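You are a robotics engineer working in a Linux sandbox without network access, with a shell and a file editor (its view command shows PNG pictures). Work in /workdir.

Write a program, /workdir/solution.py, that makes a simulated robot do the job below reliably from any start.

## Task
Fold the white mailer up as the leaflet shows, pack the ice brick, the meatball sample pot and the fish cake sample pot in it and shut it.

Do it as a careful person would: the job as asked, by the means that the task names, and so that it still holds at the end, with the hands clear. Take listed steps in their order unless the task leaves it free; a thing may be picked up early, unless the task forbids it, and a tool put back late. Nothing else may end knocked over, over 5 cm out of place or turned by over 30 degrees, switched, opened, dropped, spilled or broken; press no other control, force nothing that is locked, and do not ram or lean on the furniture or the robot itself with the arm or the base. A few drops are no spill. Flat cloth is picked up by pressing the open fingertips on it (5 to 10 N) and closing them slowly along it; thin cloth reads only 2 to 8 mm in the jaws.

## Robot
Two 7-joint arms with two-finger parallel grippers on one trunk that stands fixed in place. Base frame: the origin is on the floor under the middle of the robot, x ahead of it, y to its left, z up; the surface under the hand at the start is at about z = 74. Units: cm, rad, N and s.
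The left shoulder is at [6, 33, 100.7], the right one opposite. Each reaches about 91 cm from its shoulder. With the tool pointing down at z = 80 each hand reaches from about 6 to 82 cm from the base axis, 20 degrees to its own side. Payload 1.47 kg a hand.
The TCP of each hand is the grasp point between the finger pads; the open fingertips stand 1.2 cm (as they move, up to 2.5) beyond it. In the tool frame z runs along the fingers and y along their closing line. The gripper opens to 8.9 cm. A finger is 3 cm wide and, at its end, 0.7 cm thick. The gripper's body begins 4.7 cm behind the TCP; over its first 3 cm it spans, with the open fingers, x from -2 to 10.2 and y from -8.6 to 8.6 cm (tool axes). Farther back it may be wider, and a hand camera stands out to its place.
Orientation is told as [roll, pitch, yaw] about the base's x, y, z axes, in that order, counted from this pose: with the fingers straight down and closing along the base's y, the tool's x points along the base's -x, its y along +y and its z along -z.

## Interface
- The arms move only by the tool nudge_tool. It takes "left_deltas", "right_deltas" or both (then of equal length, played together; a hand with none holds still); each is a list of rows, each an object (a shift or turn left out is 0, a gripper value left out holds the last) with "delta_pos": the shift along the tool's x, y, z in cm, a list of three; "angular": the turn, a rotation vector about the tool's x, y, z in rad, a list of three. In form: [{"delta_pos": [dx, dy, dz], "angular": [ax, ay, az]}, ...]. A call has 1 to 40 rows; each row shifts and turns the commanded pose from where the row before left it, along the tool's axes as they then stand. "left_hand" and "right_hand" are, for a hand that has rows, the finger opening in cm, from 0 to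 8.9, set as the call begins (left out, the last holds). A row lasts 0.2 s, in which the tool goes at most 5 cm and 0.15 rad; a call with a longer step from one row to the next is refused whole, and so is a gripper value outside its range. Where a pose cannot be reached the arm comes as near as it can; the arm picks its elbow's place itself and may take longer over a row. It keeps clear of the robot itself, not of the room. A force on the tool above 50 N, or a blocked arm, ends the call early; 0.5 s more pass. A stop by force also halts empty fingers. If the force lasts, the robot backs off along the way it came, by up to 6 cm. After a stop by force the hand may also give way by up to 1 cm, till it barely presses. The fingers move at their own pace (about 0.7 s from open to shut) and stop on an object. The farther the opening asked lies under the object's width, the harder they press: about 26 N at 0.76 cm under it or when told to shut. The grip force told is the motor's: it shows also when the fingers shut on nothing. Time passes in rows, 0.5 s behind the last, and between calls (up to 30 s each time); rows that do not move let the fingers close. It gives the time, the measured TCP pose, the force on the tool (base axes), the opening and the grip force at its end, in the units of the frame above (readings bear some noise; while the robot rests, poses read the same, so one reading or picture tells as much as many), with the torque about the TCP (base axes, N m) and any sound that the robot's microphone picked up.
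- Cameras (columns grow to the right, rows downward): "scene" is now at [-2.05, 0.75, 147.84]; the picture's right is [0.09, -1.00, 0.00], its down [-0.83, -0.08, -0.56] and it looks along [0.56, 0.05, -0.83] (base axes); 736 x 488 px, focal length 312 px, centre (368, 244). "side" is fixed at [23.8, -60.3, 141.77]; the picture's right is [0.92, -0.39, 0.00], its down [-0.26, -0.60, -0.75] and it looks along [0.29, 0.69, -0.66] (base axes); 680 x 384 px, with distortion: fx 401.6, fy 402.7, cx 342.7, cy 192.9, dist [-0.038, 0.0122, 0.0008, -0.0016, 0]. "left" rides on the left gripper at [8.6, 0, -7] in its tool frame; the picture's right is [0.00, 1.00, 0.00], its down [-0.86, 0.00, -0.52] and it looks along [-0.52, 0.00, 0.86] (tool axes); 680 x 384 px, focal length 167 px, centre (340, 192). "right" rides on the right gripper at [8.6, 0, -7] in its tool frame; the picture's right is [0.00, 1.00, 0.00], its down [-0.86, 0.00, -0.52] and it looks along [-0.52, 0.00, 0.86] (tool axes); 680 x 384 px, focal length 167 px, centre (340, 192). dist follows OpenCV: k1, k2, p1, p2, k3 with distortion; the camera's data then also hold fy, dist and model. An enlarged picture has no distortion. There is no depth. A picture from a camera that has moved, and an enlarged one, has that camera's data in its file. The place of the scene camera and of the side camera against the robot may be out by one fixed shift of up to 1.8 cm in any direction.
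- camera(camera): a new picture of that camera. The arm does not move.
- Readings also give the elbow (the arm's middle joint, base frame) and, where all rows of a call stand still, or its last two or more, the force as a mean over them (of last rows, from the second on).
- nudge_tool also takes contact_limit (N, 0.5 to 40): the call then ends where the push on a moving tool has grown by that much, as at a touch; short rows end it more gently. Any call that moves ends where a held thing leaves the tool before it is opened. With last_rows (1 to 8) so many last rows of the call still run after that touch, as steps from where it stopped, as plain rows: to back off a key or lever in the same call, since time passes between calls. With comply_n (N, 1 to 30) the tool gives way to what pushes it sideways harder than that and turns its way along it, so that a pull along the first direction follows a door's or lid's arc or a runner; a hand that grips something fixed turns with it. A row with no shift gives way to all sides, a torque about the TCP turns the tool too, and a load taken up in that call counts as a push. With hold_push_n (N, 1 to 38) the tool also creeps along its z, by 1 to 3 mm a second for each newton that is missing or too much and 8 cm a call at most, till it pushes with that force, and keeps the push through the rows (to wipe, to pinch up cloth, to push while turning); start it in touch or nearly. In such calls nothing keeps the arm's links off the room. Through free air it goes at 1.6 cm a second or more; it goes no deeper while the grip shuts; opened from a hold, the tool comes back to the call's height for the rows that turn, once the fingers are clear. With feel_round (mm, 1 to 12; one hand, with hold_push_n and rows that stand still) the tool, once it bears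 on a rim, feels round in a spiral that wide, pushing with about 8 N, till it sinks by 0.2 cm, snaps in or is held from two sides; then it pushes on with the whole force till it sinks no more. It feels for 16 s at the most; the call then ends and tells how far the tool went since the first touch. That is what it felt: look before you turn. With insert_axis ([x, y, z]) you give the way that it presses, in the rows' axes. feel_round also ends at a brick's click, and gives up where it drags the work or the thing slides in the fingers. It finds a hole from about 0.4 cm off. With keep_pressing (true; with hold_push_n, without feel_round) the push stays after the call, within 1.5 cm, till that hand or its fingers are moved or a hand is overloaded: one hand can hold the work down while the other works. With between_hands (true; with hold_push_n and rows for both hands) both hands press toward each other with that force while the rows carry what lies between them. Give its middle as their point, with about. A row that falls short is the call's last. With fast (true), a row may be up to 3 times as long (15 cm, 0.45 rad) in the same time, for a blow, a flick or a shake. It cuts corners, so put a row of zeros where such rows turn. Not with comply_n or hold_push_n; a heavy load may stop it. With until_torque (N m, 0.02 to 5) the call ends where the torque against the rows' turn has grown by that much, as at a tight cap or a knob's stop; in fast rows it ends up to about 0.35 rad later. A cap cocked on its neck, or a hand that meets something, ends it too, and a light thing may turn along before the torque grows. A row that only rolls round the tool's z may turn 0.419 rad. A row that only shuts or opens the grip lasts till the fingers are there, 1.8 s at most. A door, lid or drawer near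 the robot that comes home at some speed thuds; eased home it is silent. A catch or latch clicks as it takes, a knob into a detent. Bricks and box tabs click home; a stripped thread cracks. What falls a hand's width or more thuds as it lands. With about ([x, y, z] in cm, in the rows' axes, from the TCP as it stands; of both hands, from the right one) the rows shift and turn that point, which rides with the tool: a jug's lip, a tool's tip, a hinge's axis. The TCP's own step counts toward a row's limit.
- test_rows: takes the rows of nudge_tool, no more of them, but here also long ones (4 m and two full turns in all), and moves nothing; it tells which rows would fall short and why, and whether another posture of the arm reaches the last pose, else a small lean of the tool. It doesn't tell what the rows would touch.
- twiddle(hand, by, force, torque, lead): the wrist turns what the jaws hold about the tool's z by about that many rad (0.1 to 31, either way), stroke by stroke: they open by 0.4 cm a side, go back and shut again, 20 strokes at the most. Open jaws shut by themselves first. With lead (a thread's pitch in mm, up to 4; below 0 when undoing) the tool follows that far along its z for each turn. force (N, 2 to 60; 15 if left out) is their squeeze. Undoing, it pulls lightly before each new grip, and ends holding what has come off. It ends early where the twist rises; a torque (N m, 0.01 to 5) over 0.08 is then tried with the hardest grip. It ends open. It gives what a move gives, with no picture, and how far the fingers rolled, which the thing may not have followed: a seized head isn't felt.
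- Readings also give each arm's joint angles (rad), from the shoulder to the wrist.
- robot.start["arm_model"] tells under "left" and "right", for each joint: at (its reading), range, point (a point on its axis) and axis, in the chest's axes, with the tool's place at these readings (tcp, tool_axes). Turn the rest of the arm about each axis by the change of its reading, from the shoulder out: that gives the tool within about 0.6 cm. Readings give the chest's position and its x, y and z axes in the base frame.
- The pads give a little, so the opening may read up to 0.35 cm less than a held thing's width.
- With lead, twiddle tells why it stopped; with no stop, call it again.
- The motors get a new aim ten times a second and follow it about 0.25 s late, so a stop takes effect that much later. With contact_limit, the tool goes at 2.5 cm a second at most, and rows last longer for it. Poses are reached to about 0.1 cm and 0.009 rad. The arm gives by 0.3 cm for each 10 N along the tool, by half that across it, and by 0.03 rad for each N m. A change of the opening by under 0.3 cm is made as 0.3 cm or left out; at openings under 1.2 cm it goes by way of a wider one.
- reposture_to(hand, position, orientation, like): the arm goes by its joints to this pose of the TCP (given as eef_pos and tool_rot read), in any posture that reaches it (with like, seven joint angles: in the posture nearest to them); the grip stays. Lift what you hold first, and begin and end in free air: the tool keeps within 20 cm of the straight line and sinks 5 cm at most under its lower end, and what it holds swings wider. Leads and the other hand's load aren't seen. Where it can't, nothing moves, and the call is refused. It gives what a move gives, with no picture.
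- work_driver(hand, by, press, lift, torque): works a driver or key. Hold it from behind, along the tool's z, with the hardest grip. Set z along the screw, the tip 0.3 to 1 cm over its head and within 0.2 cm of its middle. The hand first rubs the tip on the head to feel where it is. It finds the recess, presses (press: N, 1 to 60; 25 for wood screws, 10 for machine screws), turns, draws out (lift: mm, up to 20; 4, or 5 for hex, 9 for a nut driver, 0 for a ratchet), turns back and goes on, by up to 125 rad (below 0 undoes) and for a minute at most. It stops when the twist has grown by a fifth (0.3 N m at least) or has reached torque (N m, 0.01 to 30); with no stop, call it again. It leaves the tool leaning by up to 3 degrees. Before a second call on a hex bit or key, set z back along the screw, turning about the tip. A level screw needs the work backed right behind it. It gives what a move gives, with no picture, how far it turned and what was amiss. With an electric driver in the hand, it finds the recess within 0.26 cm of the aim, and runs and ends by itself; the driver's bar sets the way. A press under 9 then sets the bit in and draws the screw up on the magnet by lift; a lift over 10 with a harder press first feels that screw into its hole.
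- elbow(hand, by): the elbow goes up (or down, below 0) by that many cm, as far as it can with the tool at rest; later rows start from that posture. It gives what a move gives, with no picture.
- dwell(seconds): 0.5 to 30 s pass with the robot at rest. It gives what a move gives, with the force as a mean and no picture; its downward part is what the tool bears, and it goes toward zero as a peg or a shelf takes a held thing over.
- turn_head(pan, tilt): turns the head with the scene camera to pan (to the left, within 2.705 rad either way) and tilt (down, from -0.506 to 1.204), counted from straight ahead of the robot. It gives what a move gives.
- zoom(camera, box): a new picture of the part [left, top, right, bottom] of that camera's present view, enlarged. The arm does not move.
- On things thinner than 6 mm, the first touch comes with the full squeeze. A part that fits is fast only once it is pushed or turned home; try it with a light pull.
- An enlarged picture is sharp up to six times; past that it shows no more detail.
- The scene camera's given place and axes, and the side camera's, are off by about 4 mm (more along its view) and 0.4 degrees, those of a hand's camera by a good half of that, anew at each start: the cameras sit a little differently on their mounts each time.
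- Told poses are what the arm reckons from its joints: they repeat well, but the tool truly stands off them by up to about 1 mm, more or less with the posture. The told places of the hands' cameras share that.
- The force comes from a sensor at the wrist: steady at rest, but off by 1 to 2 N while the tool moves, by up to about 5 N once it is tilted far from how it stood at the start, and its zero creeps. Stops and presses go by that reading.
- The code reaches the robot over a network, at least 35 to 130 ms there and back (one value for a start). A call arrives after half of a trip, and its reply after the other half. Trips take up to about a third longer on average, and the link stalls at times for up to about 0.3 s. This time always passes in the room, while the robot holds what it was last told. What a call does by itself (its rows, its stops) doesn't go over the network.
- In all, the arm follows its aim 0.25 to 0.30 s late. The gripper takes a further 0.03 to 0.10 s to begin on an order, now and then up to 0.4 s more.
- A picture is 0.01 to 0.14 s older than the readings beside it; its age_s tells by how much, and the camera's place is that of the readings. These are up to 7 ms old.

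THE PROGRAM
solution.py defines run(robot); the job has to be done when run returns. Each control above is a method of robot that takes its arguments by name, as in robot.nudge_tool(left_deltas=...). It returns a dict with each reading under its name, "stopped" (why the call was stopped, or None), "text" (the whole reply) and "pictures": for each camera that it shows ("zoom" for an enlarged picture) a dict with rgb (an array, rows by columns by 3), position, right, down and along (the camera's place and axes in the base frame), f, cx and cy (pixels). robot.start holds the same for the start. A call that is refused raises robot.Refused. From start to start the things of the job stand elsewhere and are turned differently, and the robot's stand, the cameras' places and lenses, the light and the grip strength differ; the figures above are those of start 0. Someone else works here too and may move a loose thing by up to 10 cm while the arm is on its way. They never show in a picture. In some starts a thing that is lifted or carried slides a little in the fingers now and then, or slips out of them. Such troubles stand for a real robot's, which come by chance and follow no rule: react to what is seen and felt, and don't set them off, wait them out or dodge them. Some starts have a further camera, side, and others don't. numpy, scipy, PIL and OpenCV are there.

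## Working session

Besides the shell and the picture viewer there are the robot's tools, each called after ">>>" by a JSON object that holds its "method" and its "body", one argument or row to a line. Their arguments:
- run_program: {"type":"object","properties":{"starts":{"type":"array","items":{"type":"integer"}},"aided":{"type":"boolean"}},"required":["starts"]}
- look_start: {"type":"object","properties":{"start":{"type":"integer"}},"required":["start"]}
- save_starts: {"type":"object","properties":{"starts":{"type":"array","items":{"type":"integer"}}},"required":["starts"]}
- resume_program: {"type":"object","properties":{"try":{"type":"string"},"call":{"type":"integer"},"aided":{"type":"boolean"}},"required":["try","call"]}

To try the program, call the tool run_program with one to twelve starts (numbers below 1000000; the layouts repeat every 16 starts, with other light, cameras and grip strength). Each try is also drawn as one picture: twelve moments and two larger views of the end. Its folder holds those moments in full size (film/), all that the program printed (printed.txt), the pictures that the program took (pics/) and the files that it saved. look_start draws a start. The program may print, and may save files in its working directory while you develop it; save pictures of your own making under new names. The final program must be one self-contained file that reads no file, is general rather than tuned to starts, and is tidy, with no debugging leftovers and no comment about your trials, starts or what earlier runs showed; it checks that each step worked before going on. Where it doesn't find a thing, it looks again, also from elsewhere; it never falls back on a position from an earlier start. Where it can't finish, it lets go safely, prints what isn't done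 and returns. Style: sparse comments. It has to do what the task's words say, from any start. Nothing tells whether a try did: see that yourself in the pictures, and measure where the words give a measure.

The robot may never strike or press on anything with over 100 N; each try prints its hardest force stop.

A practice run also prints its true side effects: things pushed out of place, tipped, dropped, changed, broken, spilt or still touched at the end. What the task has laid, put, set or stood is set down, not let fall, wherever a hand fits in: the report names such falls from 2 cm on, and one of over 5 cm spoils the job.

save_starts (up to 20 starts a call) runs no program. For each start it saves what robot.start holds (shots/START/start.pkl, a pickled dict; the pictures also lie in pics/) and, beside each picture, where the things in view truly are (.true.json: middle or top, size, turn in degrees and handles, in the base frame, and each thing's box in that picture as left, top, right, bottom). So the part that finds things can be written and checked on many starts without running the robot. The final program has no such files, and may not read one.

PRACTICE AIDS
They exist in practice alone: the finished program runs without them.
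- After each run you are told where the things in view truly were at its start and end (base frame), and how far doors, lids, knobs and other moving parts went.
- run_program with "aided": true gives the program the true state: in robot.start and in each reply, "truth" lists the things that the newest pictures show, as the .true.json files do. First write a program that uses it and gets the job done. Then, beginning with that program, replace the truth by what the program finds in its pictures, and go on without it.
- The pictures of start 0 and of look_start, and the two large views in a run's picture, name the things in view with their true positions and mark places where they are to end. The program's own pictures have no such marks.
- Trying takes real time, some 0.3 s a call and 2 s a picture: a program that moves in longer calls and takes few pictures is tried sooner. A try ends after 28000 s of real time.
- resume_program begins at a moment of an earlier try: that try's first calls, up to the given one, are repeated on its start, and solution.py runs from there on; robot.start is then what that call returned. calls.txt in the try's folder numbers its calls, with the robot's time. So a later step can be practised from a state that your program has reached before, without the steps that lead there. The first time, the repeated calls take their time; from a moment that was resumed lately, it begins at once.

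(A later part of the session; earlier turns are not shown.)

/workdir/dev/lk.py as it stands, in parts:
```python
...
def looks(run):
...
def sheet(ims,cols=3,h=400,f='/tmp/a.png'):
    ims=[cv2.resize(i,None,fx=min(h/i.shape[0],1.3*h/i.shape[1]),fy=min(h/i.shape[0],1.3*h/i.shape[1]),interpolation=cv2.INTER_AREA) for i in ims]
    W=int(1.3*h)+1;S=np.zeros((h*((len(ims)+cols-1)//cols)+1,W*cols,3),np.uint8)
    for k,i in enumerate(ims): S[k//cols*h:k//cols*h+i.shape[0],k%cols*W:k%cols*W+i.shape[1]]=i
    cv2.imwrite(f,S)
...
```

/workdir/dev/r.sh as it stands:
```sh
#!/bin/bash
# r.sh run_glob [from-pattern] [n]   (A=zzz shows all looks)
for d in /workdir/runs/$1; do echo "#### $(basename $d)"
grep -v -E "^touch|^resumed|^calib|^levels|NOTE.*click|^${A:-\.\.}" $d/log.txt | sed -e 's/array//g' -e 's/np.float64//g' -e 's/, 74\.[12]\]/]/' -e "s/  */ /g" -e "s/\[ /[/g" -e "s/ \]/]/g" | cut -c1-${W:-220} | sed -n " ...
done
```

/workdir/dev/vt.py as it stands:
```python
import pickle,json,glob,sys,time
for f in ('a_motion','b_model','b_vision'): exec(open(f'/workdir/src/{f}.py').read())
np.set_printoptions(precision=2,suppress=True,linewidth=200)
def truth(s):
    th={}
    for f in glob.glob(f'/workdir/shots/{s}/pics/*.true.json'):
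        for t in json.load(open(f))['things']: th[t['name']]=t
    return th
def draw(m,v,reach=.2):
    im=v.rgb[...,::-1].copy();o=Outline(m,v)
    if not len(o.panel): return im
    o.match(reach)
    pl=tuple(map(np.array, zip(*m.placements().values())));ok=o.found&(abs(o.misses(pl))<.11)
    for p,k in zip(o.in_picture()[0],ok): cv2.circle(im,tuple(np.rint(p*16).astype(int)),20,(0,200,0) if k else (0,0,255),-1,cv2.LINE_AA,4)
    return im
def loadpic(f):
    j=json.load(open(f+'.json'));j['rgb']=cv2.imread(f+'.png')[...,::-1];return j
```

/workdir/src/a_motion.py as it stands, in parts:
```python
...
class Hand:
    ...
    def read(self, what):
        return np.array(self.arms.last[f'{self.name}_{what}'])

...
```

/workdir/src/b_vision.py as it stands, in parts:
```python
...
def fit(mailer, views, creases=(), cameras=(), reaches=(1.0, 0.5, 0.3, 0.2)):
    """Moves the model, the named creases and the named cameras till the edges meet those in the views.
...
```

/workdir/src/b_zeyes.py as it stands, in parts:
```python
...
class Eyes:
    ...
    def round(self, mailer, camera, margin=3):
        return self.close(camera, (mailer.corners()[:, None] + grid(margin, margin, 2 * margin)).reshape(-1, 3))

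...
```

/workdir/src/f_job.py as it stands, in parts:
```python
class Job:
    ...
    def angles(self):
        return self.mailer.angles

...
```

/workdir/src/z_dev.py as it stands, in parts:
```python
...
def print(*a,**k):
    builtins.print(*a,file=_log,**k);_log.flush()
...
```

>>> {"method": "run_program", "body": {
  "starts": [16,18,21,22,24,27,28,31],
  "aided": true
}}

```text
start 16: the program ran to its end; ended at 1232 s after 748 calls; force stops 0; side effects: none; picture: runs/076_start16/film.png
truly, at the start (base frame, cm): white mailer middle [52.0, 7.2, 74.1], turned 99.0 degrees; ice brick middle [47.2, -28.3, 75.0], turned 64.0 degrees; white mailer inside top [51.6, 7.1, 74.3], turned 99.0 degrees; meatball sample pot middle [39.6, 48.1, 75.1], turned -134.0 degrees; fish cake sample pot middle [42.9, 34.2, 75.1], turned 141.0 degrees; white mailer right inner wall middle [49.3, 24.9, 74.1], turned to 0.0 degrees (shut 90.0, open 0.0); white mailer right wall top middle [49.8, 22.0, 74.1], turned to -0.0 degrees (shut 90.0, open 0.0); white mailer right outer wall middle [50.2, 19.0, 74.1], turned to -0.0 degrees (shut 90.0, open 0.0); white mailer right back ear middle [42.8, 17.1, 74.1], turned to 0.0 degrees (shut 90.0, open 0.0); white mailer right front ear middle [57.9, 19.4, 74.1], turned to -0.0 degrees (shut 90.0, open 0.0); white mailer right lid wing middle [35.2, 14.8, 74.1], turned to 0.0 degrees (shut 90.0, open 0.0); white mailer left lid wing middle [38.2, -5.2, 74.1], turned to 0.0 degrees (shut 90.0, open 0.0); white mailer left back ear middle [46.2, -5.1, 74.1], turned to 0.0 degrees (shut 90.0, open 0.0); white mailer back wall middle [44.3, 6.0, 74.1], turned to -0.0 degrees (shut 90.0, open 0.0); white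 mailer lid middle [36.8, 4.8, 74.1], turned to -0.0 degrees (shut 90.0, open 0.0); white mailer tuck flap middle [29.6, 3.7, 74.1], turned to -0.0 degrees (shut 90.0, open 0.0)
truly, at the end (base frame, cm): white mailer middle [48.6, 0.7, 74.1], turned 77.0 degrees; ice brick middle [47.1, -3.3, 75.3], turned 78.0 degrees; white mailer inside top [48.2, 0.8, 74.3], turned 77.0 degrees; meatball sample pot middle [46.8, 3.2, 75.4], turned -177.0 degrees; fish cake sample pot middle [51.3, 4.4, 75.4], turned 124.0 degrees; white mailer left wall top middle [46.6, -8.1, 79.4], turned to 94.9 degrees (shut 90.0, open 0.0); white mailer right wall top middle [50.6, 9.5, 79.5], turned to 89.0 degrees (shut 90.0, open 0.0); white mailer right back ear middle [47.8, 10.1, 76.6], turned to 89.4 degrees (shut 90.0, open 0.0); white mailer left outer wall middle [46.5, -8.4, 76.8], turned to 89.5 degrees (shut 90.0, open 0.0); white mailer right outer wall middle [50.6, 9.8, 76.8], turned to 89.5 degrees (shut 90.0, open 0.0); white mailer left back ear middle [43.8, -7.4, 76.6], turned to 89.4 degrees (shut 90.0, open 0.0); white mailer right inner wall middle [50.5, 9.1, 76.9], turned to 90.2 degrees (shut 90.0, open 0.0); white mailer left inner wall middle [46.7, -7.7, 76.8], turned to 84.3 degrees (shut 90.0, open 0.0); white mailer right lid wing middle [50.3, 8.6, 77.3], turned to 94.9 degrees (shut 90.0, open 0.0); white mailer left front ear middle [49.5, -8.7, 76.7], turned to 89.4 degrees (shut 90.0, open 0.0); white mailer left lid wing middle [46.8, -7.0, 77.3], turned to 99.3 degrees (shut 90.0, open 0.0)
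truly, parts that move: white mailer right inner wall turns from 90 (shut) to 0 (open) degrees: 0 at the start, 0 to 109.4 on the way, 90.2 at the end; white mailer right wall top turns from 90 (shut) to 0 (open) degrees: -0 at the start, -0 to 99.4 on the way, 89 at the end; white mailer right outer wall turns from 90 (shut) to 0 (open) degrees: -0 at the start, -0 to 90.5 on the way, 89.5 at the end; white mailer right back ear turns from 90 (shut) to 0 (open) degrees: 0 at the start, -26.3 to 156 on the way, 89.4 at the end; white mailer right front ear turns from 90 (shut) to 0 (open) degrees: -0 at the start, -0 to 156.7 on the way, 89.4 at the end; white mailer right lid wing turns from 90 (shut) to 0 (open) degrees: 0 at the start, 0 to 160 on the way, 94.9 at the end; white mailer left lid wing turns from 90 (shut) to 0 (open) degrees: 0 at the start, -0.7 to 167.5 on the way, 99.3 at the end; white mailer left back ear turns from 90 (shut) to 0 (open) degrees: 0 at the start, -26.3 to 157.4 on the way, 89.4 at the end

start 18: the program ran to its end; ended at 864 s after 494 calls; force stops 0; side effects: none; picture: runs/076_start18/film.png
truly, at the start (base frame, cm): white mailer middle [58.2, 0.4, 74.1], turned -33.0 degrees; ice brick middle [46.6, -21.0, 75.0], turned -139.0 degrees; white mailer inside top [58.5, 0.8, 74.3], turned -33.0 degrees; meatball sample pot middle [57.7, 32.4, 75.1], turned 135.0 degrees; fish cake sample pot middle [39.6, 27.7, 75.1], turned -141.0 degrees; white mailer front wall middle [54.0, -6.1, 74.1], turned to 0.0 degrees (shut 90.0, open 0.0); white mailer left front ear middle [44.7, 0.2, 74.1], turned to -0.0 degrees (shut 90.0, open 0.0); white mailer left lid wing middle [58.4, 19.0, 74.1], turned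 to 0.0 degrees (shut 90.0, open 0.0); white mailer left back ear middle [53.1, 13.0, 74.1], turned to 0.0 degrees (shut 90.0, open 0.0); white mailer left inner wall middle [43.3, 10.3, 74.1], turned to -0.0 degrees (shut 90.0, open 0.0); white mailer right front ear middle [63.4, -12.1, 74.1], turned to -0.0 degrees (shut 90.0, open 0.0); white mailer left wall top middle [45.7, 8.7, 74.1], turned to -0.0 degrees (shut 90.0, open 0.0); white mailer left outer wall middle [48.2, 7.0, 74.1], turned to -0.0 degrees (shut 90.0, open 0.0); white mailer right outer wall middle [68.3, -6.2, 74.1], turned to -0.0 degrees (shut 90.0, open 0.0); white mailer back wall middle [62.6, 7.0, 74.1], turned to -0.0 degrees (shut 90.0, open 0.0); white mailer lid middle [66.8, 13.3, 74.1], turned to -0.0 degrees (shut 90.0, open 0.0)
truly, at the end (base frame, cm): white mailer middle [46.5, 0.2, 74.1], turned 88.0 degrees; ice brick middle [45.9, -4.0, 75.3], turned -92.0 degrees; white mailer inside top [46.1, 0.2, 74.3], turned 88.0 degrees; meatball sample pot middle [44.1, 2.3, 75.4], turned 178.0 degrees; fish cake sample pot middle [48.1, 4.4, 75.4], turned -141.0 degrees; white mailer right wall top middle [46.9, 9.2, 79.5], turned to 87.9 degrees (shut 90.0, open 0.0); white mailer left wall top middle [46.2, -8.8, 79.4], turned to 92.2 degrees (shut 90.0, open 0.0); white mailer right back ear middle [44.0, 9.3, 76.6], turned to 89.4 degrees (shut 90.0, open 0.0); white mailer right outer wall middle [46.9, 9.6, 76.8], turned to 89.5 degrees (shut 90.0, open 0.0); white mailer left back ear middle [43.3, -8.7, 76.6], turned to 89.4 degrees (shut 90.0, open 0.0); white mailer left outer wall middle [46.2, -9.1, 76.8], turned to 89.5 degrees (shut 90.0, open 0.0); white mailer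 right inner wall middle [46.9, 8.8, 76.9], turned to 91.3 degrees (shut 90.0, open 0.0); white mailer right lid wing middle [46.8, 8.4, 77.3], turned to 89.6 degrees (shut 90.0, open 0.0); white mailer left inner wall middle [46.2, -8.4, 76.9], turned to 87.0 degrees (shut 90.0, open 0.0); white mailer left lid wing middle [46.2, -7.7, 77.3], turned to 97.5 degrees (shut 90.0, open 0.0); white mailer right front ear middle [49.8, 9.1, 76.7], turned to 89.4 degrees (shut 90.0, open 0.0)
truly, parts that move: white mailer front wall turns from 90 (shut) to 0 (open) degrees: 0 at the start, 0 to 128.8 on the way, 89.1 at the end; white mailer left front ear turns from 90 (shut) to 0 (open) degrees: -0 at the start, -0 to 159.2 on the way, 89.5 at the end; white mailer left lid wing turns from 90 (shut) to 0 (open) degrees: 0 at the start, -0.5 to 163.9 on the way, 97.5 at the end; white mailer left back ear turns from 90 (shut) to 0 (open) degrees: 0 at the start, -20.3 to 156.5 on the way, 89.4 at the end; white mailer left inner wall turns from 90 (shut) to 0 (open) degrees: -0 at the start, -0 to 109.2 on the way, 87 at the end; white mailer right front ear turns from 90 (shut) to 0 (open) degrees: -0 at the start, -0 to 155.5 on the way, 89.4 at the end; white mailer left wall top turns from 90 (shut) to 0 (open) degrees: -0 at the start, -0 to 98.9 on the way, 92.2 at the end; white mailer left outer wall turns from 90 (shut) to 0 (open) degrees: -0 at the start, -0 to 90.6 on the way, 89.5 at the end

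start 21: the program ran to its end; ended at 1102 s after 647 calls; force stops 0; side effects: none; picture: runs/076_start21/film.png
truly, at the start (base frame, cm): white mailer middle [43.1, 8.5, 74.1], turned -108.0 degrees; ice brick middle [53.6, -20.0, 75.0], turned -176.0 degrees; white mailer inside top [43.5, 8.4, 74.3], turned -108.0 degrees; meatball sample pot middle [46.5, 38.8, 75.1], turned 41.0 degrees; fish cake sample pot middle [62.6, 31.3, 75.1], turned -63.0 degrees; white mailer right back ear middle [47.0, -4.5, 74.1], turned to 0.0 degrees (shut 90.0, open 0.0); white mailer right outer wall middle [39.5, -2.9, 74.1], turned to -0.0 degrees (shut 90.0, open 0.0); white mailer right wall top middle [38.6, -5.7, 74.1], turned to -0.0 degrees (shut 90.0, open 0.0); white mailer right lid wing middle [54.8, -5.8, 74.1], turned to 0.0 degrees (shut 90.0, open 0.0); white mailer back wall middle [50.6, 6.2, 74.1], turned to -0.0 degrees (shut 90.0, open 0.0); white mailer right inner wall middle [37.7, -8.5, 74.1], turned to 0.0 degrees (shut 90.0, open 0.0); white mailer lid middle [57.8, 3.8, 74.1], turned to -0.0 degrees (shut 90.0, open 0.0); white mailer right front ear middle [32.4, 0.2, 74.1], turned to -0.0 degrees (shut 90.0, open 0.0); white mailer front wall middle [35.7, 10.9, 74.1], turned to 0.0 degrees (shut 90.0, open 0.0); white mailer tuck flap middle [64.8, 1.6, 74.1], turned to -0.0 degrees (shut 90.0, open 0.0); white mailer left back ear middle [53.8, 16.9, 74.1], turned to 0.0 degrees (shut 90.0, open 0.0)
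truly, at the end (base frame, cm): white mailer middle [46.4, -0.3, 74.1], turned 86.0 degrees; ice brick middle [45.6, -4.4, 75.3], turned -94.0 degrees; white mailer inside top [46.0, -0.3, 74.3], turned 86.0 degrees; meatball sample pot middle [44.0, 1.7, 75.4], turned 38.0 degrees; fish cake sample pot middle [48.1, 3.7, 75.4], turned -68.0 degrees; white mailer left wall top middle [45.7, -9.3, 79.4], turned to 90.7 degrees (shut 90.0, open 0.0); white mailer right wall top middle [47.0, 8.7, 79.5], turned to 89.1 degrees (shut 90.0, open 0.0); white mailer left outer wall middle [45.7, -9.6, 76.8], turned to 89.5 degrees (shut 90.0, open 0.0); white mailer left back ear middle [42.9, -9.1, 76.6], turned to 89.4 degrees (shut 90.0, open 0.0); white mailer right back ear middle [44.1, 8.9, 76.6], turned to 89.4 degrees (shut 90.0, open 0.0); white mailer left inner wall middle [45.8, -8.9, 76.9], turned to 88.5 degrees (shut 90.0, open 0.0); white mailer left lid wing middle [45.7, -8.3, 77.4], turned to 94.7 degrees (shut 90.0, open 0.0); white mailer right outer wall middle [47.0, 9.0, 76.8], turned to 89.5 degrees (shut 90.0, open 0.0); white mailer left front ear middle [48.7, -9.5, 76.7], turned to 89.4 degrees (shut 90.0, open 0.0); white mailer right inner wall middle [47.0, 8.3, 76.9], turned to 90.1 degrees (shut 90.0, open 0.0); white mailer right lid wing middle [46.9, 7.8, 77.4], turned to 94.3 degrees (shut 90.0, open 0.0)
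truly, parts that move: white mailer right back ear turns from 90 (shut) to 0 (open) degrees: 0 at the start, -25 to 159.4 on the way, 89.4 at the end; white mailer right outer wall turns from 90 (shut) to 0 (open) degrees: -0 at the start, -0 to 90.5 on the way, 89.5 at the end; white mailer right wall top turns from 90 (shut) to 0 (open) degrees: -0 at the start, -0 to 99.3 on the way, 89.1 at the end; white mailer right lid wing turns from 90 (shut) to 0 (open) degrees: 0 at the start, 0 to 158.9 on the way, 94.3 at the end; white mailer back wall turns from 90 (shut) to 0 (open) degrees: -0 at the start, -0.1 to 146.8 on the way, 91.1 at the end; white mailer right inner wall turns from 90 (shut) to 0 (open) degrees: 0 at the start, 0 to 108.4 on the way, 90.1 at the end; white mailer lid turns from 90 (shut) to 0 (open) degrees: -0 at the start, -0.6 to 91.5 on the way, 91.1 at the end; white mailer right front ear turns from 90 (shut) to 0 (open) degrees: -0 at the start, -0 to 154 on the way, 89.4 at the end

start 22: the program ran to its end; ended at 928 s after 532 calls; force stops 0; side effects: none; picture: runs/076_start22/film.png
truly, at the start (base frame, cm): white mailer middle [51.9, 0.0, 74.1], turned 31.0 degrees; ice brick middle [56.1, -29.4, 75.0], turned -104.0 degrees; white mailer inside top [51.7, 0.3, 74.3], turned 31.0 degrees; meatball sample pot middle [57.2, 32.9, 75.1], turned 94.0 degrees; fish cake sample pot middle [60.9, 25.2, 75.1], turned 167.0 degrees; white mailer left front ear middle [46.3, -12.4, 74.1], turned to -0.0 degrees (shut 90.0, open 0.0); white mailer front wall middle [56.0, -6.7, 74.1], turned to 0.0 degrees (shut 90.0, open 0.0); white mailer tuck flap middle [40.1, 19.4, 74.1], turned to -0.0 degrees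 (shut 90.0, open 0.0); white mailer lid middle [43.9, 13.2, 74.1], turned to -0.0 degrees (shut 90.0, open 0.0); white mailer left outer wall middle [41.7, -6.3, 74.1], turned to -0.0 degrees (shut 90.0, open 0.0); white mailer left wall top middle [39.1, -7.8, 74.1], turned to -0.0 degrees (shut 90.0, open 0.0); white mailer right lid wing middle [52.5, 18.5, 74.1], turned to 0.0 degrees (shut 90.0, open 0.0); white mailer left inner wall middle [36.7, -9.4, 74.1], turned to -0.0 degrees (shut 90.0, open 0.0); white mailer right front ear middle [65.5, -0.7, 74.1], turned to -0.0 degrees (shut 90.0, open 0.0); white mailer back wall middle [47.8, 6.6, 74.1], turned to -0.0 degrees (shut 90.0, open 0.0); white mailer left lid wing middle [35.2, 7.9, 74.1], turned to 0.0 degrees (shut 90.0, open 0.0)
truly, at the end (base frame, cm): white mailer middle [45.8, 0.6, 74.1], turned 87.0 degrees; ice brick middle [44.8, -3.6, 75.3], turned -93.0 degrees; white mailer inside top [45.4, 0.6, 74.3], turned 87.0 degrees; meatball sample pot middle [43.3, 2.8, 75.4], turned 149.0 degrees; fish cake sample pot middle [47.3, 4.8, 75.4], turned 164.0 degrees; white mailer right wall top middle [46.2, 9.6, 79.5], turned to 88.9 degrees (shut 90.0, open 0.0); white mailer left wall top middle [45.3, -8.4, 79.4], turned to 91.0 degrees (shut 90.0, open 0.0); white mailer right back ear middle [43.4, 9.7, 76.6], turned to 89.4 degrees (shut 90.0, open 0.0); white mailer right outer wall middle [46.3, 9.9, 76.8], turned to 89.5 degrees (shut 90.0, open 0.0); white mailer right inner wall middle [46.2, 9.2, 76.9], turned to 90.4 degrees (shut 90.0, open 0.0); white mailer right lid wing middle [46.1, 8.7, 77.3], turned to 91.2 degrees (shut 90.0, open 0.0); white mailer left outer wall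 middle [45.3, -8.7, 76.8], turned to 89.5 degrees (shut 90.0, open 0.0); white mailer left back ear middle [42.4, -8.2, 76.6], turned to 89.4 degrees (shut 90.0, open 0.0); white mailer right front ear middle [49.2, 9.4, 76.7], turned to 89.4 degrees (shut 90.0, open 0.0); white mailer left inner wall middle [45.3, -8.0, 76.9], turned to 88.2 degrees (shut 90.0, open 0.0); white mailer left lid wing middle [45.3, -7.4, 77.3], turned to 96.3 degrees (shut 90.0, open 0.0)
truly, parts that move: white mailer left front ear turns from 90 (shut) to 0 (open) degrees: -0 at the start, -0 to 155.8 on the way, 89.4 at the end; white mailer front wall turns from 90 (shut) to 0 (open) degrees: 0 at the start, 0 to 129.4 on the way, 89.3 at the end; white mailer tuck flap turns from 90 (shut) to 0 (open) degrees: -0 at the start, -0 to 126.1 on the way, 88.1 at the end; white mailer lid turns from 90 (shut) to 0 (open) degrees: -0 at the start, -1 to 91.4 on the way, 91.4 at the end; white mailer left outer wall turns from 90 (shut) to 0 (open) degrees: -0 at the start, -0 to 90.5 on the way, 89.5 at the end; white mailer left wall top turns from 90 (shut) to 0 (open) degrees: -0 at the start, -0 to 99.1 on the way, 91 at the end; white mailer right lid wing turns from 90 (shut) to 0 (open) degrees: 0 at the start, 0 to 154.4 on the way, 91.2 at the end; white mailer left inner wall turns from 90 (shut) to 0 (open) degrees: -0 at the start, -0 to 109.1 on the way, 88.2 at the end

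start 24: the program ran to its end; ended at 893 s after 479 calls; force stops 0; side effects: none; picture: runs/076_start24/film.png
truly, at the start (base frame, cm): white mailer middle [51.5, 2.0, 74.1], turned 57.0 degrees; ice brick middle [62.5, -19.9, 75.0], turned -37.0 degrees; white mailer inside top [51.1, 2.2, 74.3], turned 57.0 degrees; meatball sample pot middle [67.2, 25.5, 75.1], turned 176.0 degrees; fish cake sample pot middle [41.1, 28.1, 75.1], turned 156.0 degrees; white mailer left inner wall middle [41.9, -13.1, 74.1], turned to 0.0 degrees (shut 90.0, open 0.0); white mailer left wall top middle [43.4, -10.7, 74.1], turned to -0.0 degrees (shut 90.0, open 0.0); white mailer left outer wall middle [45.0, -8.1, 74.1], turned to -0.0 degrees (shut 90.0, open 0.0); white mailer left front ear middle [51.9, -11.6, 74.1], turned to -0.0 degrees (shut 90.0, open 0.0); white mailer left back ear middle [39.0, -3.4, 74.1], turned to 0.0 degrees (shut 90.0, open 0.0); white mailer front wall middle [58.0, -2.2, 74.1], turned to 0.0 degrees (shut 90.0, open 0.0); white mailer left lid wing middle [33.0, 1.8, 74.1], turned to 0.0 degrees (shut 90.0, open 0.0); white mailer back wall middle [44.9, 6.2, 74.1], turned to -0.0 degrees (shut 90.0, open 0.0); white mailer right lid wing middle [43.8, 18.8, 74.1], turned to 0.0 degrees (shut 90.0, open 0.0); white mailer right back ear middle [51.0, 15.6, 74.1], turned to 0.0 degrees (shut 90.0, open 0.0); white mailer lid middle [38.4, 10.3, 74.1], turned to -0.0 degrees (shut 90.0, open 0.0)
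truly, at the end (base frame, cm): white mailer middle [46.3, 0.6, 74.1], turned 88.0 degrees; ice brick middle [45.7, -3.6, 75.3], turned -92.0 degrees; white mailer inside top [45.9, 0.6, 74.3], turned 88.0 degrees; meatball sample pot middle [43.7, 2.6, 75.4], turned -141.0 degrees; fish cake sample pot middle [47.7, 4.8, 75.4], turned 153.0 degrees; white mailer right wall top middle [46.7, 9.6, 79.5], turned to 87.9 degrees (shut 90.0, open 0.0); white mailer left wall top middle [45.9, -8.5, 79.5], turned to 89.0 degrees (shut 90.0, open 0.0); white mailer right back ear middle [43.8, 9.7, 76.6], turned to 89.4 degrees (shut 90.0, open 0.0); white mailer right outer wall middle [46.7, 9.9, 76.8], turned to 89.5 degrees (shut 90.0, open 0.0); white mailer right inner wall middle [46.7, 9.2, 76.9], turned to 91.3 degrees (shut 90.0, open 0.0); white mailer right lid wing middle [46.6, 8.6, 77.3], turned to 93.4 degrees (shut 90.0, open 0.0); white mailer left outer wall middle [45.9, -8.8, 76.8], turned to 89.5 degrees (shut 90.0, open 0.0); white mailer left back ear middle [43.1, -8.3, 76.6], turned to 89.4 degrees (shut 90.0, open 0.0); white mailer right front ear middle [49.6, 9.4, 76.7], turned to 89.4 degrees (shut 90.0, open 0.0); white mailer left inner wall middle [45.9, -8.1, 76.9], turned to 90.2 degrees (shut 90.0, open 0.0); white mailer left lid wing middle [45.9, -7.3, 77.3], turned to 98.6 degrees (shut 90.0, open 0.0)
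truly, parts that move: white mailer left inner wall turns from 90 (shut) to 0 (open) degrees: 0 at the start, 0 to 109 on the way, 90.2 at the end; white mailer left wall top turns from 90 (shut) to 0 (open) degrees: -0 at the start, -0 to 99.1 on the way, 89 at the end; white mailer left outer wall turns from 90 (shut) to 0 (open) degrees: -0 at the start, -0 to 90.5 on the way, 89.5 at the end; white mailer left front ear turns from 90 (shut) to 0 (open) degrees: -0 at the start, -0 to 154.9 on the way, 89.4 at the end; white mailer left back ear turns from 90 (shut) to 0 (open) degrees: 0 at the start, -25.5 to 158.6 on the way, 89.4 at the end; white mailer front wall turns from 90 (shut) to 0 (open) degrees: 0 at the start, 0 to 132.6 on the way, 89.1 at the end; white mailer left lid wing turns from 90 (shut) to 0 (open) degrees: 0 at the start, -0.8 to 165.8 on the way, 98.6 at the end; white mailer back wall turns from 90 (shut) to 0 (open) degrees: -0 at the start, -0 to 146.9 on the way, 91.4 at the end

start 27: the program ran to its end; ended at 1037 s after 584 calls; force stops 0; side effects: none; picture: runs/076_start27/film.png
truly, at the start (base frame, cm): white mailer middle [47.3, 11.0, 74.1], turned 169.0 degrees; ice brick middle [43.9, -25.9, 75.0], turned 10.0 degrees; white mailer inside top [47.2, 10.6, 74.3], turned 169.0 degrees; meatball sample pot middle [41.8, 29.4, 75.1], turned -6.0 degrees; fish cake sample pot middle [37.8, 40.1, 75.1], turned -57.0 degrees; white mailer right lid wing middle [34.4, -2.4, 74.1], turned to 0.0 degrees (shut 90.0, open 0.0); white mailer lid middle [44.4, -4.2, 74.1], turned to -0.0 degrees (shut 90.0, open 0.0); white mailer right front ear middle [37.7, 20.6, 74.1], turned to -0.0 degrees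 (shut 90.0, open 0.0); white mailer back wall middle [45.8, 3.3, 74.1], turned to -0.0 degrees (shut 90.0, open 0.0); white mailer right back ear middle [34.8, 5.5, 74.1], turned to 0.0 degrees (shut 90.0, open 0.0); white mailer tuck flap middle [43.1, -11.3, 74.1], turned to -0.0 degrees (shut 90.0, open 0.0); white mailer front wall middle [48.7, 18.6, 74.1], turned to 0.0 degrees (shut 90.0, open 0.0); white mailer left lid wing middle [54.3, -6.1, 74.1], turned to 0.0 degrees (shut 90.0, open 0.0); white mailer right outer wall middle [35.5, 13.2, 74.1], turned to -0.0 degrees (shut 90.0, open 0.0); white mailer right wall top middle [32.5, 13.8, 74.1], turned to -0.0 degrees (shut 90.0, open 0.0); white mailer left back ear middle [56.9, 1.4, 74.1], turned to 0.0 degrees (shut 90.0, open 0.0)
truly, at the end (base frame, cm): white mailer middle [46.4, 0.2, 74.1], turned 85.0 degrees; ice brick middle [45.3, -4.4, 75.3], turned 87.0 degrees; white mailer inside top [46.0, 0.3, 74.3], turned 85.0 degrees; meatball sample pot middle [44.0, 2.4, 75.4], turned -11.0 degrees; fish cake sample pot middle [48.2, 4.4, 75.4], turned -62.0 degrees; white mailer right wall top middle [47.2, 9.2, 79.5], turned to 88.6 degrees (shut 90.0, open 0.0); white mailer left wall top middle [45.6, -8.7, 79.5], turned to 89.1 degrees (shut 90.0, open 0.0); white mailer right back ear middle [44.3, 9.5, 76.6], turned to 89.4 degrees (shut 90.0, open 0.0); white mailer right outer wall middle [47.2, 9.6, 76.8], turned to 89.5 degrees (shut 90.0, open 0.0); white mailer left outer wall middle [45.6, -9.1, 76.8], turned to 89.5 degrees (shut 90.0, open 0.0); white mailer left back ear middle [42.8, -8.5, 76.6], turned to 89.4 degrees (shut 90.0, open 0.0); white mailer right inner wall middle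 [47.2, 8.8, 76.9], turned to 90.7 degrees (shut 90.0, open 0.0); white mailer right lid wing middle [47.0, 8.4, 77.3], turned to 91.9 degrees (shut 90.0, open 0.0); white mailer left inner wall middle [45.7, -8.4, 76.9], turned to 90.1 degrees (shut 90.0, open 0.0); white mailer left lid wing middle [45.6, -7.8, 77.3], turned to 92.7 degrees (shut 90.0, open 0.0); white mailer left front ear middle [48.6, -9.0, 76.7], turned to 89.4 degrees (shut 90.0, open 0.0)
truly, parts that move: white mailer right lid wing turns from 90 (shut) to 0 (open) degrees: 0 at the start, 0 to 155.4 on the way, 91.9 at the end; white mailer lid turns from 90 (shut) to 0 (open) degrees: -0 at the start, -0.8 to 91.5 on the way, 91.5 at the end; white mailer right front ear turns from 90 (shut) to 0 (open) degrees: -0 at the start, -0 to 155.4 on the way, 89.4 at the end; white mailer back wall turns from 90 (shut) to 0 (open) degrees: -0 at the start, -0.1 to 146.8 on the way, 91.2 at the end; white mailer right back ear turns from 90 (shut) to 0 (open) degrees: 0 at the start, -25.2 to 157.1 on the way, 89.4 at the end; white mailer tuck flap turns from 90 (shut) to 0 (open) degrees: -0 at the start, -0 to 127 on the way, 88 at the end; white mailer front wall turns from 90 (shut) to 0 (open) degrees: 0 at the start, 0 to 130.2 on the way, 89.3 at the end; white mailer left lid wing turns from 90 (shut) to 0 (open) degrees: 0 at the start, -0.7 to 156.2 on the way, 92.7 at the end

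start 28: the program ran to its end; ended at 1447 s after 846 calls; force stops 0; side effects: none; picture: runs/076_start28/film.png
truly, at the start (base frame, cm): white mailer middle [44.2, 3.7, 74.1], turned -1.0 degrees; ice brick middle [48.2, -25.8, 75.0], turned -89.0 degrees; white mailer inside top [44.2, 4.1, 74.3], turned -1.0 degrees; meatball sample pot middle [48.3, 36.9, 75.1], turned -32.0 degrees; fish cake sample pot middle [33.8, 36.5, 75.1], turned 129.0 degrees; white mailer tuck flap middle [44.4, 26.4, 74.1], turned to -0.0 degrees (shut 90.0, open 0.0); white mailer lid middle [44.3, 19.1, 74.1], turned to -0.0 degrees (shut 90.0, open 0.0); white mailer left lid wing middle [34.2, 19.3, 74.1], turned to 0.0 degrees (shut 90.0, open 0.0); white mailer right lid wing middle [54.5, 19.1, 74.1], turned to 0.0 degrees (shut 90.0, open 0.0); white mailer front wall middle [44.1, -4.1, 74.1], turned to 0.0 degrees (shut 90.0, open 0.0); white mailer left front ear middle [32.8, -3.8, 74.1], turned to -0.0 degrees (shut 90.0, open 0.0); white mailer left outer wall middle [32.2, 3.8, 74.1], turned to -0.0 degrees (shut 90.0, open 0.0); white mailer back wall middle [44.2, 11.5, 74.1], turned to -0.0 degrees (shut 90.0, open 0.0); white mailer left wall top middle [29.2, 3.9, 74.1], turned to -0.0 degrees (shut 90.0, open 0.0); white mailer left inner wall middle [26.3, 3.9, 74.1], turned to -0.0 degrees (shut 90.0, open 0.0); white mailer right front ear middle [55.3, -4.1, 74.1], turned to -0.0 degrees (shut 90.0, open 0.0)
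truly, at the end (base frame, cm): white mailer middle [48.3, 0.7, 74.1], turned 75.0 degrees; ice brick middle [46.7, -3.4, 75.3], turned -105.0 degrees; white mailer inside top [47.9, 0.8, 74.3], turned 75.0 degrees; meatball sample pot middle [46.2, 3.3, 75.4], turned -45.0 degrees; fish cake sample pot middle [50.7, 4.4, 75.4], turned 114.0 degrees; white mailer left wall top middle [45.9, -8.0, 79.5], turned to 89.3 degrees (shut 90.0, open 0.0); white mailer right wall top middle [50.7, 9.4, 79.5], turned to 88.2 degrees (shut 90.0, open 0.0); white mailer right back ear middle [47.9, 10.1, 76.6], turned to 89.4 degrees (shut 90.0, open 0.0); white mailer left outer wall middle [45.9, -8.4, 76.8], turned to 89.5 degrees (shut 90.0, open 0.0); white mailer right outer wall middle [50.8, 9.7, 76.8], turned to 89.5 degrees (shut 90.0, open 0.0); white mailer left front ear middle [48.8, -8.8, 76.7], turned to 89.4 degrees (shut 90.0, open 0.0); white mailer left inner wall middle [46.0, -7.7, 76.9], turned to 90.0 degrees (shut 90.0, open 0.0); white mailer left back ear middle [43.2, -7.3, 76.6], turned to 89.4 degrees (shut 90.0, open 0.0); white mailer left lid wing middle [46.1, -7.1, 77.3], turned to 94.0 degrees (shut 90.0, open 0.0); white mailer right inner wall middle [50.6, 9.0, 76.9], turned to 91.0 degrees (shut 90.0, open 0.0); white mailer right lid wing middle [50.4, 8.5, 77.3], turned to 92.7 degrees (shut 90.0, open 0.0)
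truly, parts that move: white mailer tuck flap turns from 90 (shut) to 0 (open) degrees: -0 at the start, -0.5 to 124.5 on the way, 88 at the end; white mailer lid turns from 90 (shut) to 0 (open) degrees: -0 at the start, -0.7 to 91.5 on the way, 91.5 at the end; white mailer left lid wing turns from 90 (shut) to 0 (open) degrees: 0 at the start, -0.4 to 158.6 on the way, 94 at the end; white mailer right lid wing turns from 90 (shut) to 0 (open) degrees: 0 at the start, 0 to 158.5 on the way, 92.7 at the end; white mailer front wall turns from 90 (shut) to 0 (open) degrees: 0 at the start, 0 to 131.3 on the way, 89.4 at the end; white mailer left front ear turns from 90 (shut) to 0 (open) degrees: -0 at the start, -0 to 155.2 on the way, 89.4 at the end; white mailer left outer wall turns from 90 (shut) to 0 (open) degrees: -0 at the start, -0 to 90.5 on the way, 89.5 at the end; white mailer back wall turns from 90 (shut) to 0 (open) degrees: -0 at the start, -0 to 146.8 on the way, 91.1 at the end

start 31: the program ran to its end; ended at 919 s after 503 calls; force stops 0; side effects: none; picture: runs/076_start31/film.png
truly, at the start (base frame, cm): white mailer middle [60.1, 4.2, 74.1], turned 62.0 degrees; ice brick middle [55.9, -28.0, 75.0], turned -68.0 degrees; white mailer inside top [59.7, 4.4, 74.3], turned 62.0 degrees; meatball sample pot middle [60.4, 32.4, 75.1], turned 102.0 degrees; fish cake sample pot middle [39.5, 31.7, 75.1], turned 82.0 degrees; white mailer left inner wall middle [51.6, -11.5, 74.1], turned to -0.0 degrees (shut 90.0, open 0.0); white mailer left wall top middle [53.0, -9.0, 74.1], turned to -0.0 degrees (shut 90.0, open 0.0); white mailer left back ear middle [48.0, -2.0, 74.1], turned to 0.0 degrees (shut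 90.0, open 0.0); white mailer left outer wall middle [54.4, -6.4, 74.1], turned to -0.0 degrees (shut 90.0, open 0.0); white mailer tuck flap middle [40.1, 15.0, 74.1], turned to -0.0 degrees (shut 90.0, open 0.0); white mailer left lid wing middle [41.6, 2.7, 74.1], turned to 0.0 degrees (shut 90.0, open 0.0); white mailer left front ear middle [61.5, -9.3, 74.1], turned to -0.0 degrees (shut 90.0, open 0.0); white mailer right lid wing middle [51.2, 20.5, 74.1], turned to 0.0 degrees (shut 90.0, open 0.0); white mailer lid middle [46.5, 11.5, 74.1], turned to -0.0 degrees (shut 90.0, open 0.0); white mailer back wall middle [53.2, 7.9, 74.1], turned to -0.0 degrees (shut 90.0, open 0.0); white mailer right back ear middle [58.7, 17.7, 74.1], turned to 0.0 degrees (shut 90.0, open 0.0)
truly, at the end (base frame, cm): white mailer middle [46.3, -0.3, 74.1], turned 89.0 degrees; ice brick middle [45.7, -4.5, 75.3], turned -91.0 degrees; white mailer inside top [45.9, -0.3, 74.3], turned 89.0 degrees; meatball sample pot middle [43.8, 1.5, 75.4], turned 149.0 degrees; fish cake sample pot middle [47.7, 3.8, 75.4], turned 80.0 degrees; white mailer left wall top middle [46.1, -9.3, 79.5], turned to 88.5 degrees (shut 90.0, open 0.0); white mailer right wall top middle [46.5, 8.7, 79.5], turned to 88.3 degrees (shut 90.0, open 0.0); white mailer left back ear middle [43.2, -9.3, 76.6], turned to 89.4 degrees (shut 90.0, open 0.0); white mailer left outer wall middle [46.1, -9.7, 76.8], turned to 89.5 degrees (shut 90.0, open 0.0); white mailer right back ear middle [43.7, 8.8, 76.6], turned to 89.4 degrees (shut 90.0, open 0.0); white mailer left inner wall middle [46.1, -9.0, 76.9], turned to 90.7 degrees (shut 90.0, open 0.0); white mailer right outer wall middle [46.5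, 9.0, 76.8], turned to 89.5 degrees (shut 90.0, open 0.0); white mailer left lid wing middle [46.0, -8.3, 77.3], turned to 95.6 degrees (shut 90.0, open 0.0); white mailer left front ear middle [49.0, -9.4, 76.7], turned to 89.4 degrees (shut 90.0, open 0.0); white mailer right inner wall middle [46.5, 8.3, 76.9], turned to 90.9 degrees (shut 90.0, open 0.0); white mailer right lid wing middle [46.5, 7.8, 77.3], turned to 91.7 degrees (shut 90.0, open 0.0)
truly, parts that move: white mailer left inner wall turns from 90 (shut) to 0 (open) degrees: -0 at the start, -0 to 109.6 on the way, 90.7 at the end; white mailer left wall top turns from 90 (shut) to 0 (open) degrees: -0 at the start, -0 to 99.2 on the way, 88.5 at the end; white mailer left back ear turns from 90 (shut) to 0 (open) degrees: 0 at the start, -27.3 to 156.1 on the way, 89.4 at the end; white mailer left outer wall turns from 90 (shut) to 0 (open) degrees: -0 at the start, -0 to 90.5 on the way, 89.5 at the end; white mailer tuck flap turns from 90 (shut) to 0 (open) degrees: -0 at the start, -0 to 125.4 on the way, 88.3 at the end; white mailer left lid wing turns from 90 (shut) to 0 (open) degrees: 0 at the start, -1.1 to 160.7 on the way, 95.6 at the end; white mailer left front ear turns from 90 (shut) to 0 (open) degrees: -0 at the start, -0 to 154.2 on the way, 89.4 at the end; white mailer right lid wing turns from 90 (shut) to 0 (open) degrees: 0 at the start, 0 to 158.4 on the way, 91.7 at the end
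```

```bash
cd /workdir; W=170 dev/r.sh '076_*' | grep -v "^packed\|^park\|^edge\|SING" | grep -v "^== " | awk '/^####/{n=0} {if(n++<14)print}'
```

```text
#### 076_start16
!! 182 look [46.06 -0.04] 90.8 q=0.45 err [-0.04 0.06] 0.8 RBE=91(91)[17/25] RFE=92(92)[15/18] 
!! 284 look [46.23 0.15] 90.0 q=0.59 err [-0.07 0.05] 0.0 BW=87(88?)[18/52] FW=89(90?)[69/128] ROW=2(1)[37/44] RIW=-5(-0)[75/93] 
!! 424 look [45.99 0.14] 90.1 q=0.75 err [-0.31 -0.06] 0.1 TF=74(75)[85/89] 
!! 432 look [45.93 0.17] 90.4 q=0.76 err [-0.27 -0.03] 0.4 RLW=91(95)[14/34] 
!! 447 look [46.09 0.27] 90.8 q=0.59 err [-0.01 -0.03] -0.2 LLW=96(100)[18/34] 
Trying to shut the lid: the lid does not stay shut.
!! 586 look [47.46 0.65] 82.2 q=0.80 err [-0.24 -0.05] 0.2 lid=87(91)[78/105] 
!! 617 look [47.73 0.76] 80.7 q=0.77 err [-0.17 0.06] -0.3 lid=87(91)[74/105] 
Trying to shut the lid: the lid does not stay shut.
!! 684 look [48.12 0.75] 78.6 q=0.76 err [-0.18 0.05] -0.4 lid=87(91)[64/105] 
!! 715 look [48.37 0.69] 77.3 q=0.81 err [-0.23 -0.01] 0.3 lid=87(91)[76/105] 
Trying to shut the lid: the lid does not stay shut.
DONE 1231.8
#### 076_start18
!! 10 spot ice (([46.99, -21.37]), -49) ('err', ([0.39, -0.37]), -139.0)
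!! 228 look [46.05 -0.03] 90.2 q=0.68 err [0.05 0.07] 0.2 BW=76(77?)[11/52] FW=76(76?)[26/26] LOW=1(0?)[35/39] LIW=-4(-0)[76/93] 
!! 286 look [45.96 0.01] 90.1 q=0.73 err [-0.04 0.11] 0.1 BW=89(88?)[12/52] FW=90(90?)[118/124] LOW=92(90)[33/43] LIW=81(90)[14/22] 
!! 342 look [45.84 0.04] 90.1 q=0.67 err [-0.16 0.04] 0.1 BW=89(89?)[27/51] FW=90(90?)[122/128] ROW=88(90)[31/51] RIW=80(91)[15/22] 
!! 454 look [45.82 0.15] 90.7 q=0.67 err [-0.08 0.05] -0.3 LLW=93(98)[24/34] 
471 STOP stopped in row 4 (left hand): the held thing left the tool; the commanded pose is now the measured o
DONE 863.7
#### 076_start21
!! 217 look [45.81 -0.02] 90.1 q=0.68 err [-0.09 0.08] 0.1 BW=76(77?)[33/52] FW=78(77?)[25/26] LOW=-1(0)[35/43] LIW=4(-0)[90/92] 
!! 276 look [45.65 0.01] 90.0 q=0.69 err [-0.15 -0.09] 0.0 BW=89(88?)[16/52] FW=90(90?)[122/128] LOW=90(90)[11/52] LIW=83(90)[21/22] 
!! 280 look [45.68 0.01] 90.1 q=0.71 err [-0.12 -0.09] 0.1 BW=89(88?)[21/52] FW=90(90?)[122/128] ROW=-1(1)[40/44] RIW=4(-0)[85/93] 
!! 333 look [45.58 0.01] 90.3 q=0.67 err [-0.22 -0.09] 0.3 BW=89(89?)[21/50] FW=90(90?)[118/128] ROW=90(90)[21/43] RIW=83(90)[13/22] 
!! 485 look [45.58 -0.37] 89.5 q=0.78 err [-0.12 -0.07] -0.5 lid=87(91)[47/80] 
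!! 515 look [45.78 -0.31] 88.2 q=0.78 err [-0.12 -0.01] 0.2 lid=87(91)[68/105] 
Trying to shut the lid: the lid does not stay shut.
!! 552 look [46.1 -0.29] 86.5 q=0.77 err [-0.1 -0.09] 0.5 lid=87(91)[76/105] 
!! 583 look [46.18 -0.32] 86.2 q=0.83 err [-0.12 -0.12] 0.2 lid=87(91)[76/80] 
Trying to shut the lid: the lid does not stay shut.
DONE 1101.5
#### 076_start22
!! 293 look [45.47 0.25] 89.9 q=0.70 err [-0.23 0.05] -0.1 BW=88(88?)[13/52] FW=90(90?)[108/128] LOW=88(90)[32/49] LIW=79(90)[18/22] 
!! 349 look [45.23 0.27] 90.1 q=0.63 err [-0.17 0.07] 0.1 BW=89(89?)[18/51] FW=90(90?)[114/123] ROW=92(90)[21/38] RIW=82(90)[15/22] 
!! 461 look [44.85 0.47] 91.2 q=0.62 err [-0.25 0.07] 0.2 LLW=92(96)[21/34] 
!! 505 look [45.09 0.46] 89.9 q=0.78 err [-0.11 0.06] -0.1 lid=88(91)[97/105] 
DONE 928.0
#### 076_start24
!! 274 look [45.89 0.23] 89.1 q=0.72 err [-0.11 0.03] 0.1 BW=88(88?)[25/52] FW=90(90?)[113/123] LOW=93(90)[16/42] LIW=81(90)[15/22] 
!! 278 look [45.96 0.22] 89.3 q=0.74 err [-0.04 0.02] 0.3 BW=88(88?)[36/52] FW=91(90?)[96/128] ROW=-1(1)[40/44] RIW=5(0)[87/93] 
!! 330 look [45.98 0.33] 89.3 q=0.68 err [-0.02 0.03] 0.3 BW=89(89?)[43/51] FW=91(90?)[102/128] ROW=91(90)[18/45] RIW=84(91)[15/22] 
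456 STOP stopped in row 4 (left hand): the held thing left the tool; the commanded pose is now the measured o
DONE 893.2
#### 076_start27
!! 278 look [45.25 -0.01] 90.6 q=0.66 err [-0.05 -0.11] -0.4 BW=88(88?)[29/52] FW=90(90?)[117/128] LOW=91(90)[6/39] LIW=83(91)[17/22] 
!! 282 look [45.28 0.01] 90.6 q=0.67 err [-0.02 -0.09] -0.4 BW=88(88?)[37/52] FW=90(90?)[121/128] ROW=-3(1)[32/44] RIW=8(0)[80/93] 
!! 334 look [45.29 -0.01] 90.8 q=0.66 err [-0.01 -0.01] -0.2 BW=89(89?)[43/52] FW=90(90?)[122/128] ROW=90(90)[16/43] RIW=84(91)[14/22] 
!! 490 look [45.85 -0.02] 88.5 q=0.79 err [0.05 -0.02] 0.5 lid=87(91)[76/105] 
!! 521 look [45.87 -0.03] 88.6 q=0.78 err [0.07 -0.03] -0.4 lid=86(91)[71/105] 
Trying to shut the lid: the lid does not stay shut.
!! 557 look [45.83 -0.01] 88.6 q=0.79 err [0.03 -0.01] 0.6 lid=86(91)[68/78] 
DONE 1037.0
#### 076_start28
!! 291 look [45.67 0.4] 88.6 q=0.71 err [-0.13 -0.] -0.4 BW=88(88?)[17/52] FW=91(90?)[113/128] LOW=91(90)[33/45] LIW=82(91)[19/22] 
!! 347 look [45.63 0.38] 88.7 q=0.62 err [-0.17 -0.02] -0.3 BW=89(89?)[31/52] FW=90(90?)[118/128] ROW=88(90)[17/49] RIW=79(91)[14/22] 
!! 454 look [45.59 0.37] 89.1 q=0.71 err [-0.21 -0.03] 0.1 LLW=91(94)[27/34] 
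!! 527 look [45.85 0.28] 87.3 q=0.81 err [-0.15 -0.12] 0.3 lid=87(90)[93/103] 
Trying to shut the lid: the lid does not stay shut.
!! 593 look [46.24 0.36] 85.2 q=0.78 err [-0.06 -0.14] 0.2 lid=87(91)[93/105] 
!! 623 look [46.62 0.41] 83.4 q=0.76 err [-0.08 -0.09] -0.6 lid=87(91)[97/105] 
Trying to shut the lid: the lid does not stay shut.
!! 659 look [46.76 0.46] 82.3 q=0.76 err [-0.14 -0.14] -0.7 lid=87(91)[92/105] 
!! 690 look [47.16 0.54] 80.3 q=0.80 err [-0.14 -0.06] -0.7 lid=87(91)[78/90] 
!! 720 look [47.44 0.57] 78.6 q=0.80 err [-0.06 -0.03] -0.4 lid=87(91)[77/90] 
Trying to shut the lid: the lid does not stay shut.
!! 757 look [47.42 0.57] 78.6 q=0.79 err [-0.08 -0.03] -0.4 lid=87(91)[71/90] 
#### 076_start31
!! 51 look [59.83 4.4] 61.4 q=0.99 err [-0.27 0.2] -0.6 
!! 72 look [44.98 -0.28] 4.1 q=0.87 err [-0.22 0.22] 0.1 
!! 287 look [45.98 0.02] 90.5 q=0.72 err [-0.12 0.02] 0.5 BW=88(88?)[9/52] FW=91(90?)[103/128] LOW=87(90)[39/50] LIW=79(91)[19/22] 
!! 343 look [45.95 -0.03] 90.6 q=0.68 err [-0.05 -0.03] 0.6 BW=89(89?)[16/51] FW=91(90?)[113/122] ROW=93(90)[28/43] RIW=95(91)[11/17] 
375 STOP stopped in row 13 (left hand): the held thing left the tool; the commanded pose is now the measured 
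!! 464 look [45.85 -0.34] 90.6 q=0.66 err [-0.15 0.06] 0.6 LLW=92(96)[23/34] 
DONE 918.8
```

```bash
cd /workdir && cat > /tmp/t.py <<'E'
exec(open('/workdir/dev/lk.py').read())
Ls=looks('076_start27')
ims=[]
for L in Ls:
    if L['calls'][1] in (487,488,489,490,486) :
        print(L['calls'],L['cameras'],L['creases'],{k:round(v) for k,v in L['true'].angles.items()})
        m=L['prior']();m.angles.update(lid=91,back=91,tuck=88);fit(m,L['views'])
        for v in L['views']:
            ims.append(draw(m,v))
sheet(ims[:3],3,400)
E
python3 /tmp/t.py; grep -h "lid=[89]" runs/076_*/log.txt | sed 's/.*q=/q=/' | cut -c1-110 | awk 'NR%5==0'
```

```text
(488, 490) ['scene', 'left'] {'lid': (-9, 95)} {'floor': 0, 'front': 89, 'back': 91, 'lid': 91, 'tuck': 88, ('front ear', 1): 89, ('back ear', 1): 89, ('wing', 1): 92, ('outer', 1): 90, ('top', 1): 89, ('inner', 1): 91, ('front ear', -1): 90, ('back ear', -1): 90, ('wing', -1): 93, ('outer', -1): 90, ('top', -1): 89, ('inner', -1): 90}
q=0.64 err [-0.14 -0.  ] 0.3 lid=85(92?)[96/151] TF=87(88?)[49/64] 
q=0.77 err [-0.17  0.06] -0.3 lid=87(91)[74/105] 
q=0.60 err [-0.03 -0.03] 0.4 lid=87(92?)[103/149] TF=87(88?)[40/64] 
q=0.78 err [-0.12 -0.07] -0.5 lid=87(91)[47/80] 
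q=0.76 err [-0.13 -0.12] 0.1 lid=87(91?)[98/151] TF=87(88?)[46/64] 
q=0.78 err [-0.17  0.07] 0.1 lid=87(91?)[137/151] TF=87(88?)[45/64] 
q=0.79 err [ 0.05 -0.02] 0.5 lid=87(91)[76/105] 
q=0.78 err [ 0.03 -0.03] 0.0 lid=88(92?)[86/122] TF=87(88?)[49/64] 
q=0.80 err [-0.16 -0.13] 0.2 lid=87(90?)[126/151] TF=87(90?)[45/64] 
q=0.76 err [-0.08 -0.09] -0.6 lid=87(91)[97/105] 
q=0.82 err [-0.09 -0.02] -0.3 lid=87(92?)[117/136] TF=87(88?)[48/64] 
q=0.78 err [-0.06 -0.08] -0.3 lid=87(91)[76/90] 
```

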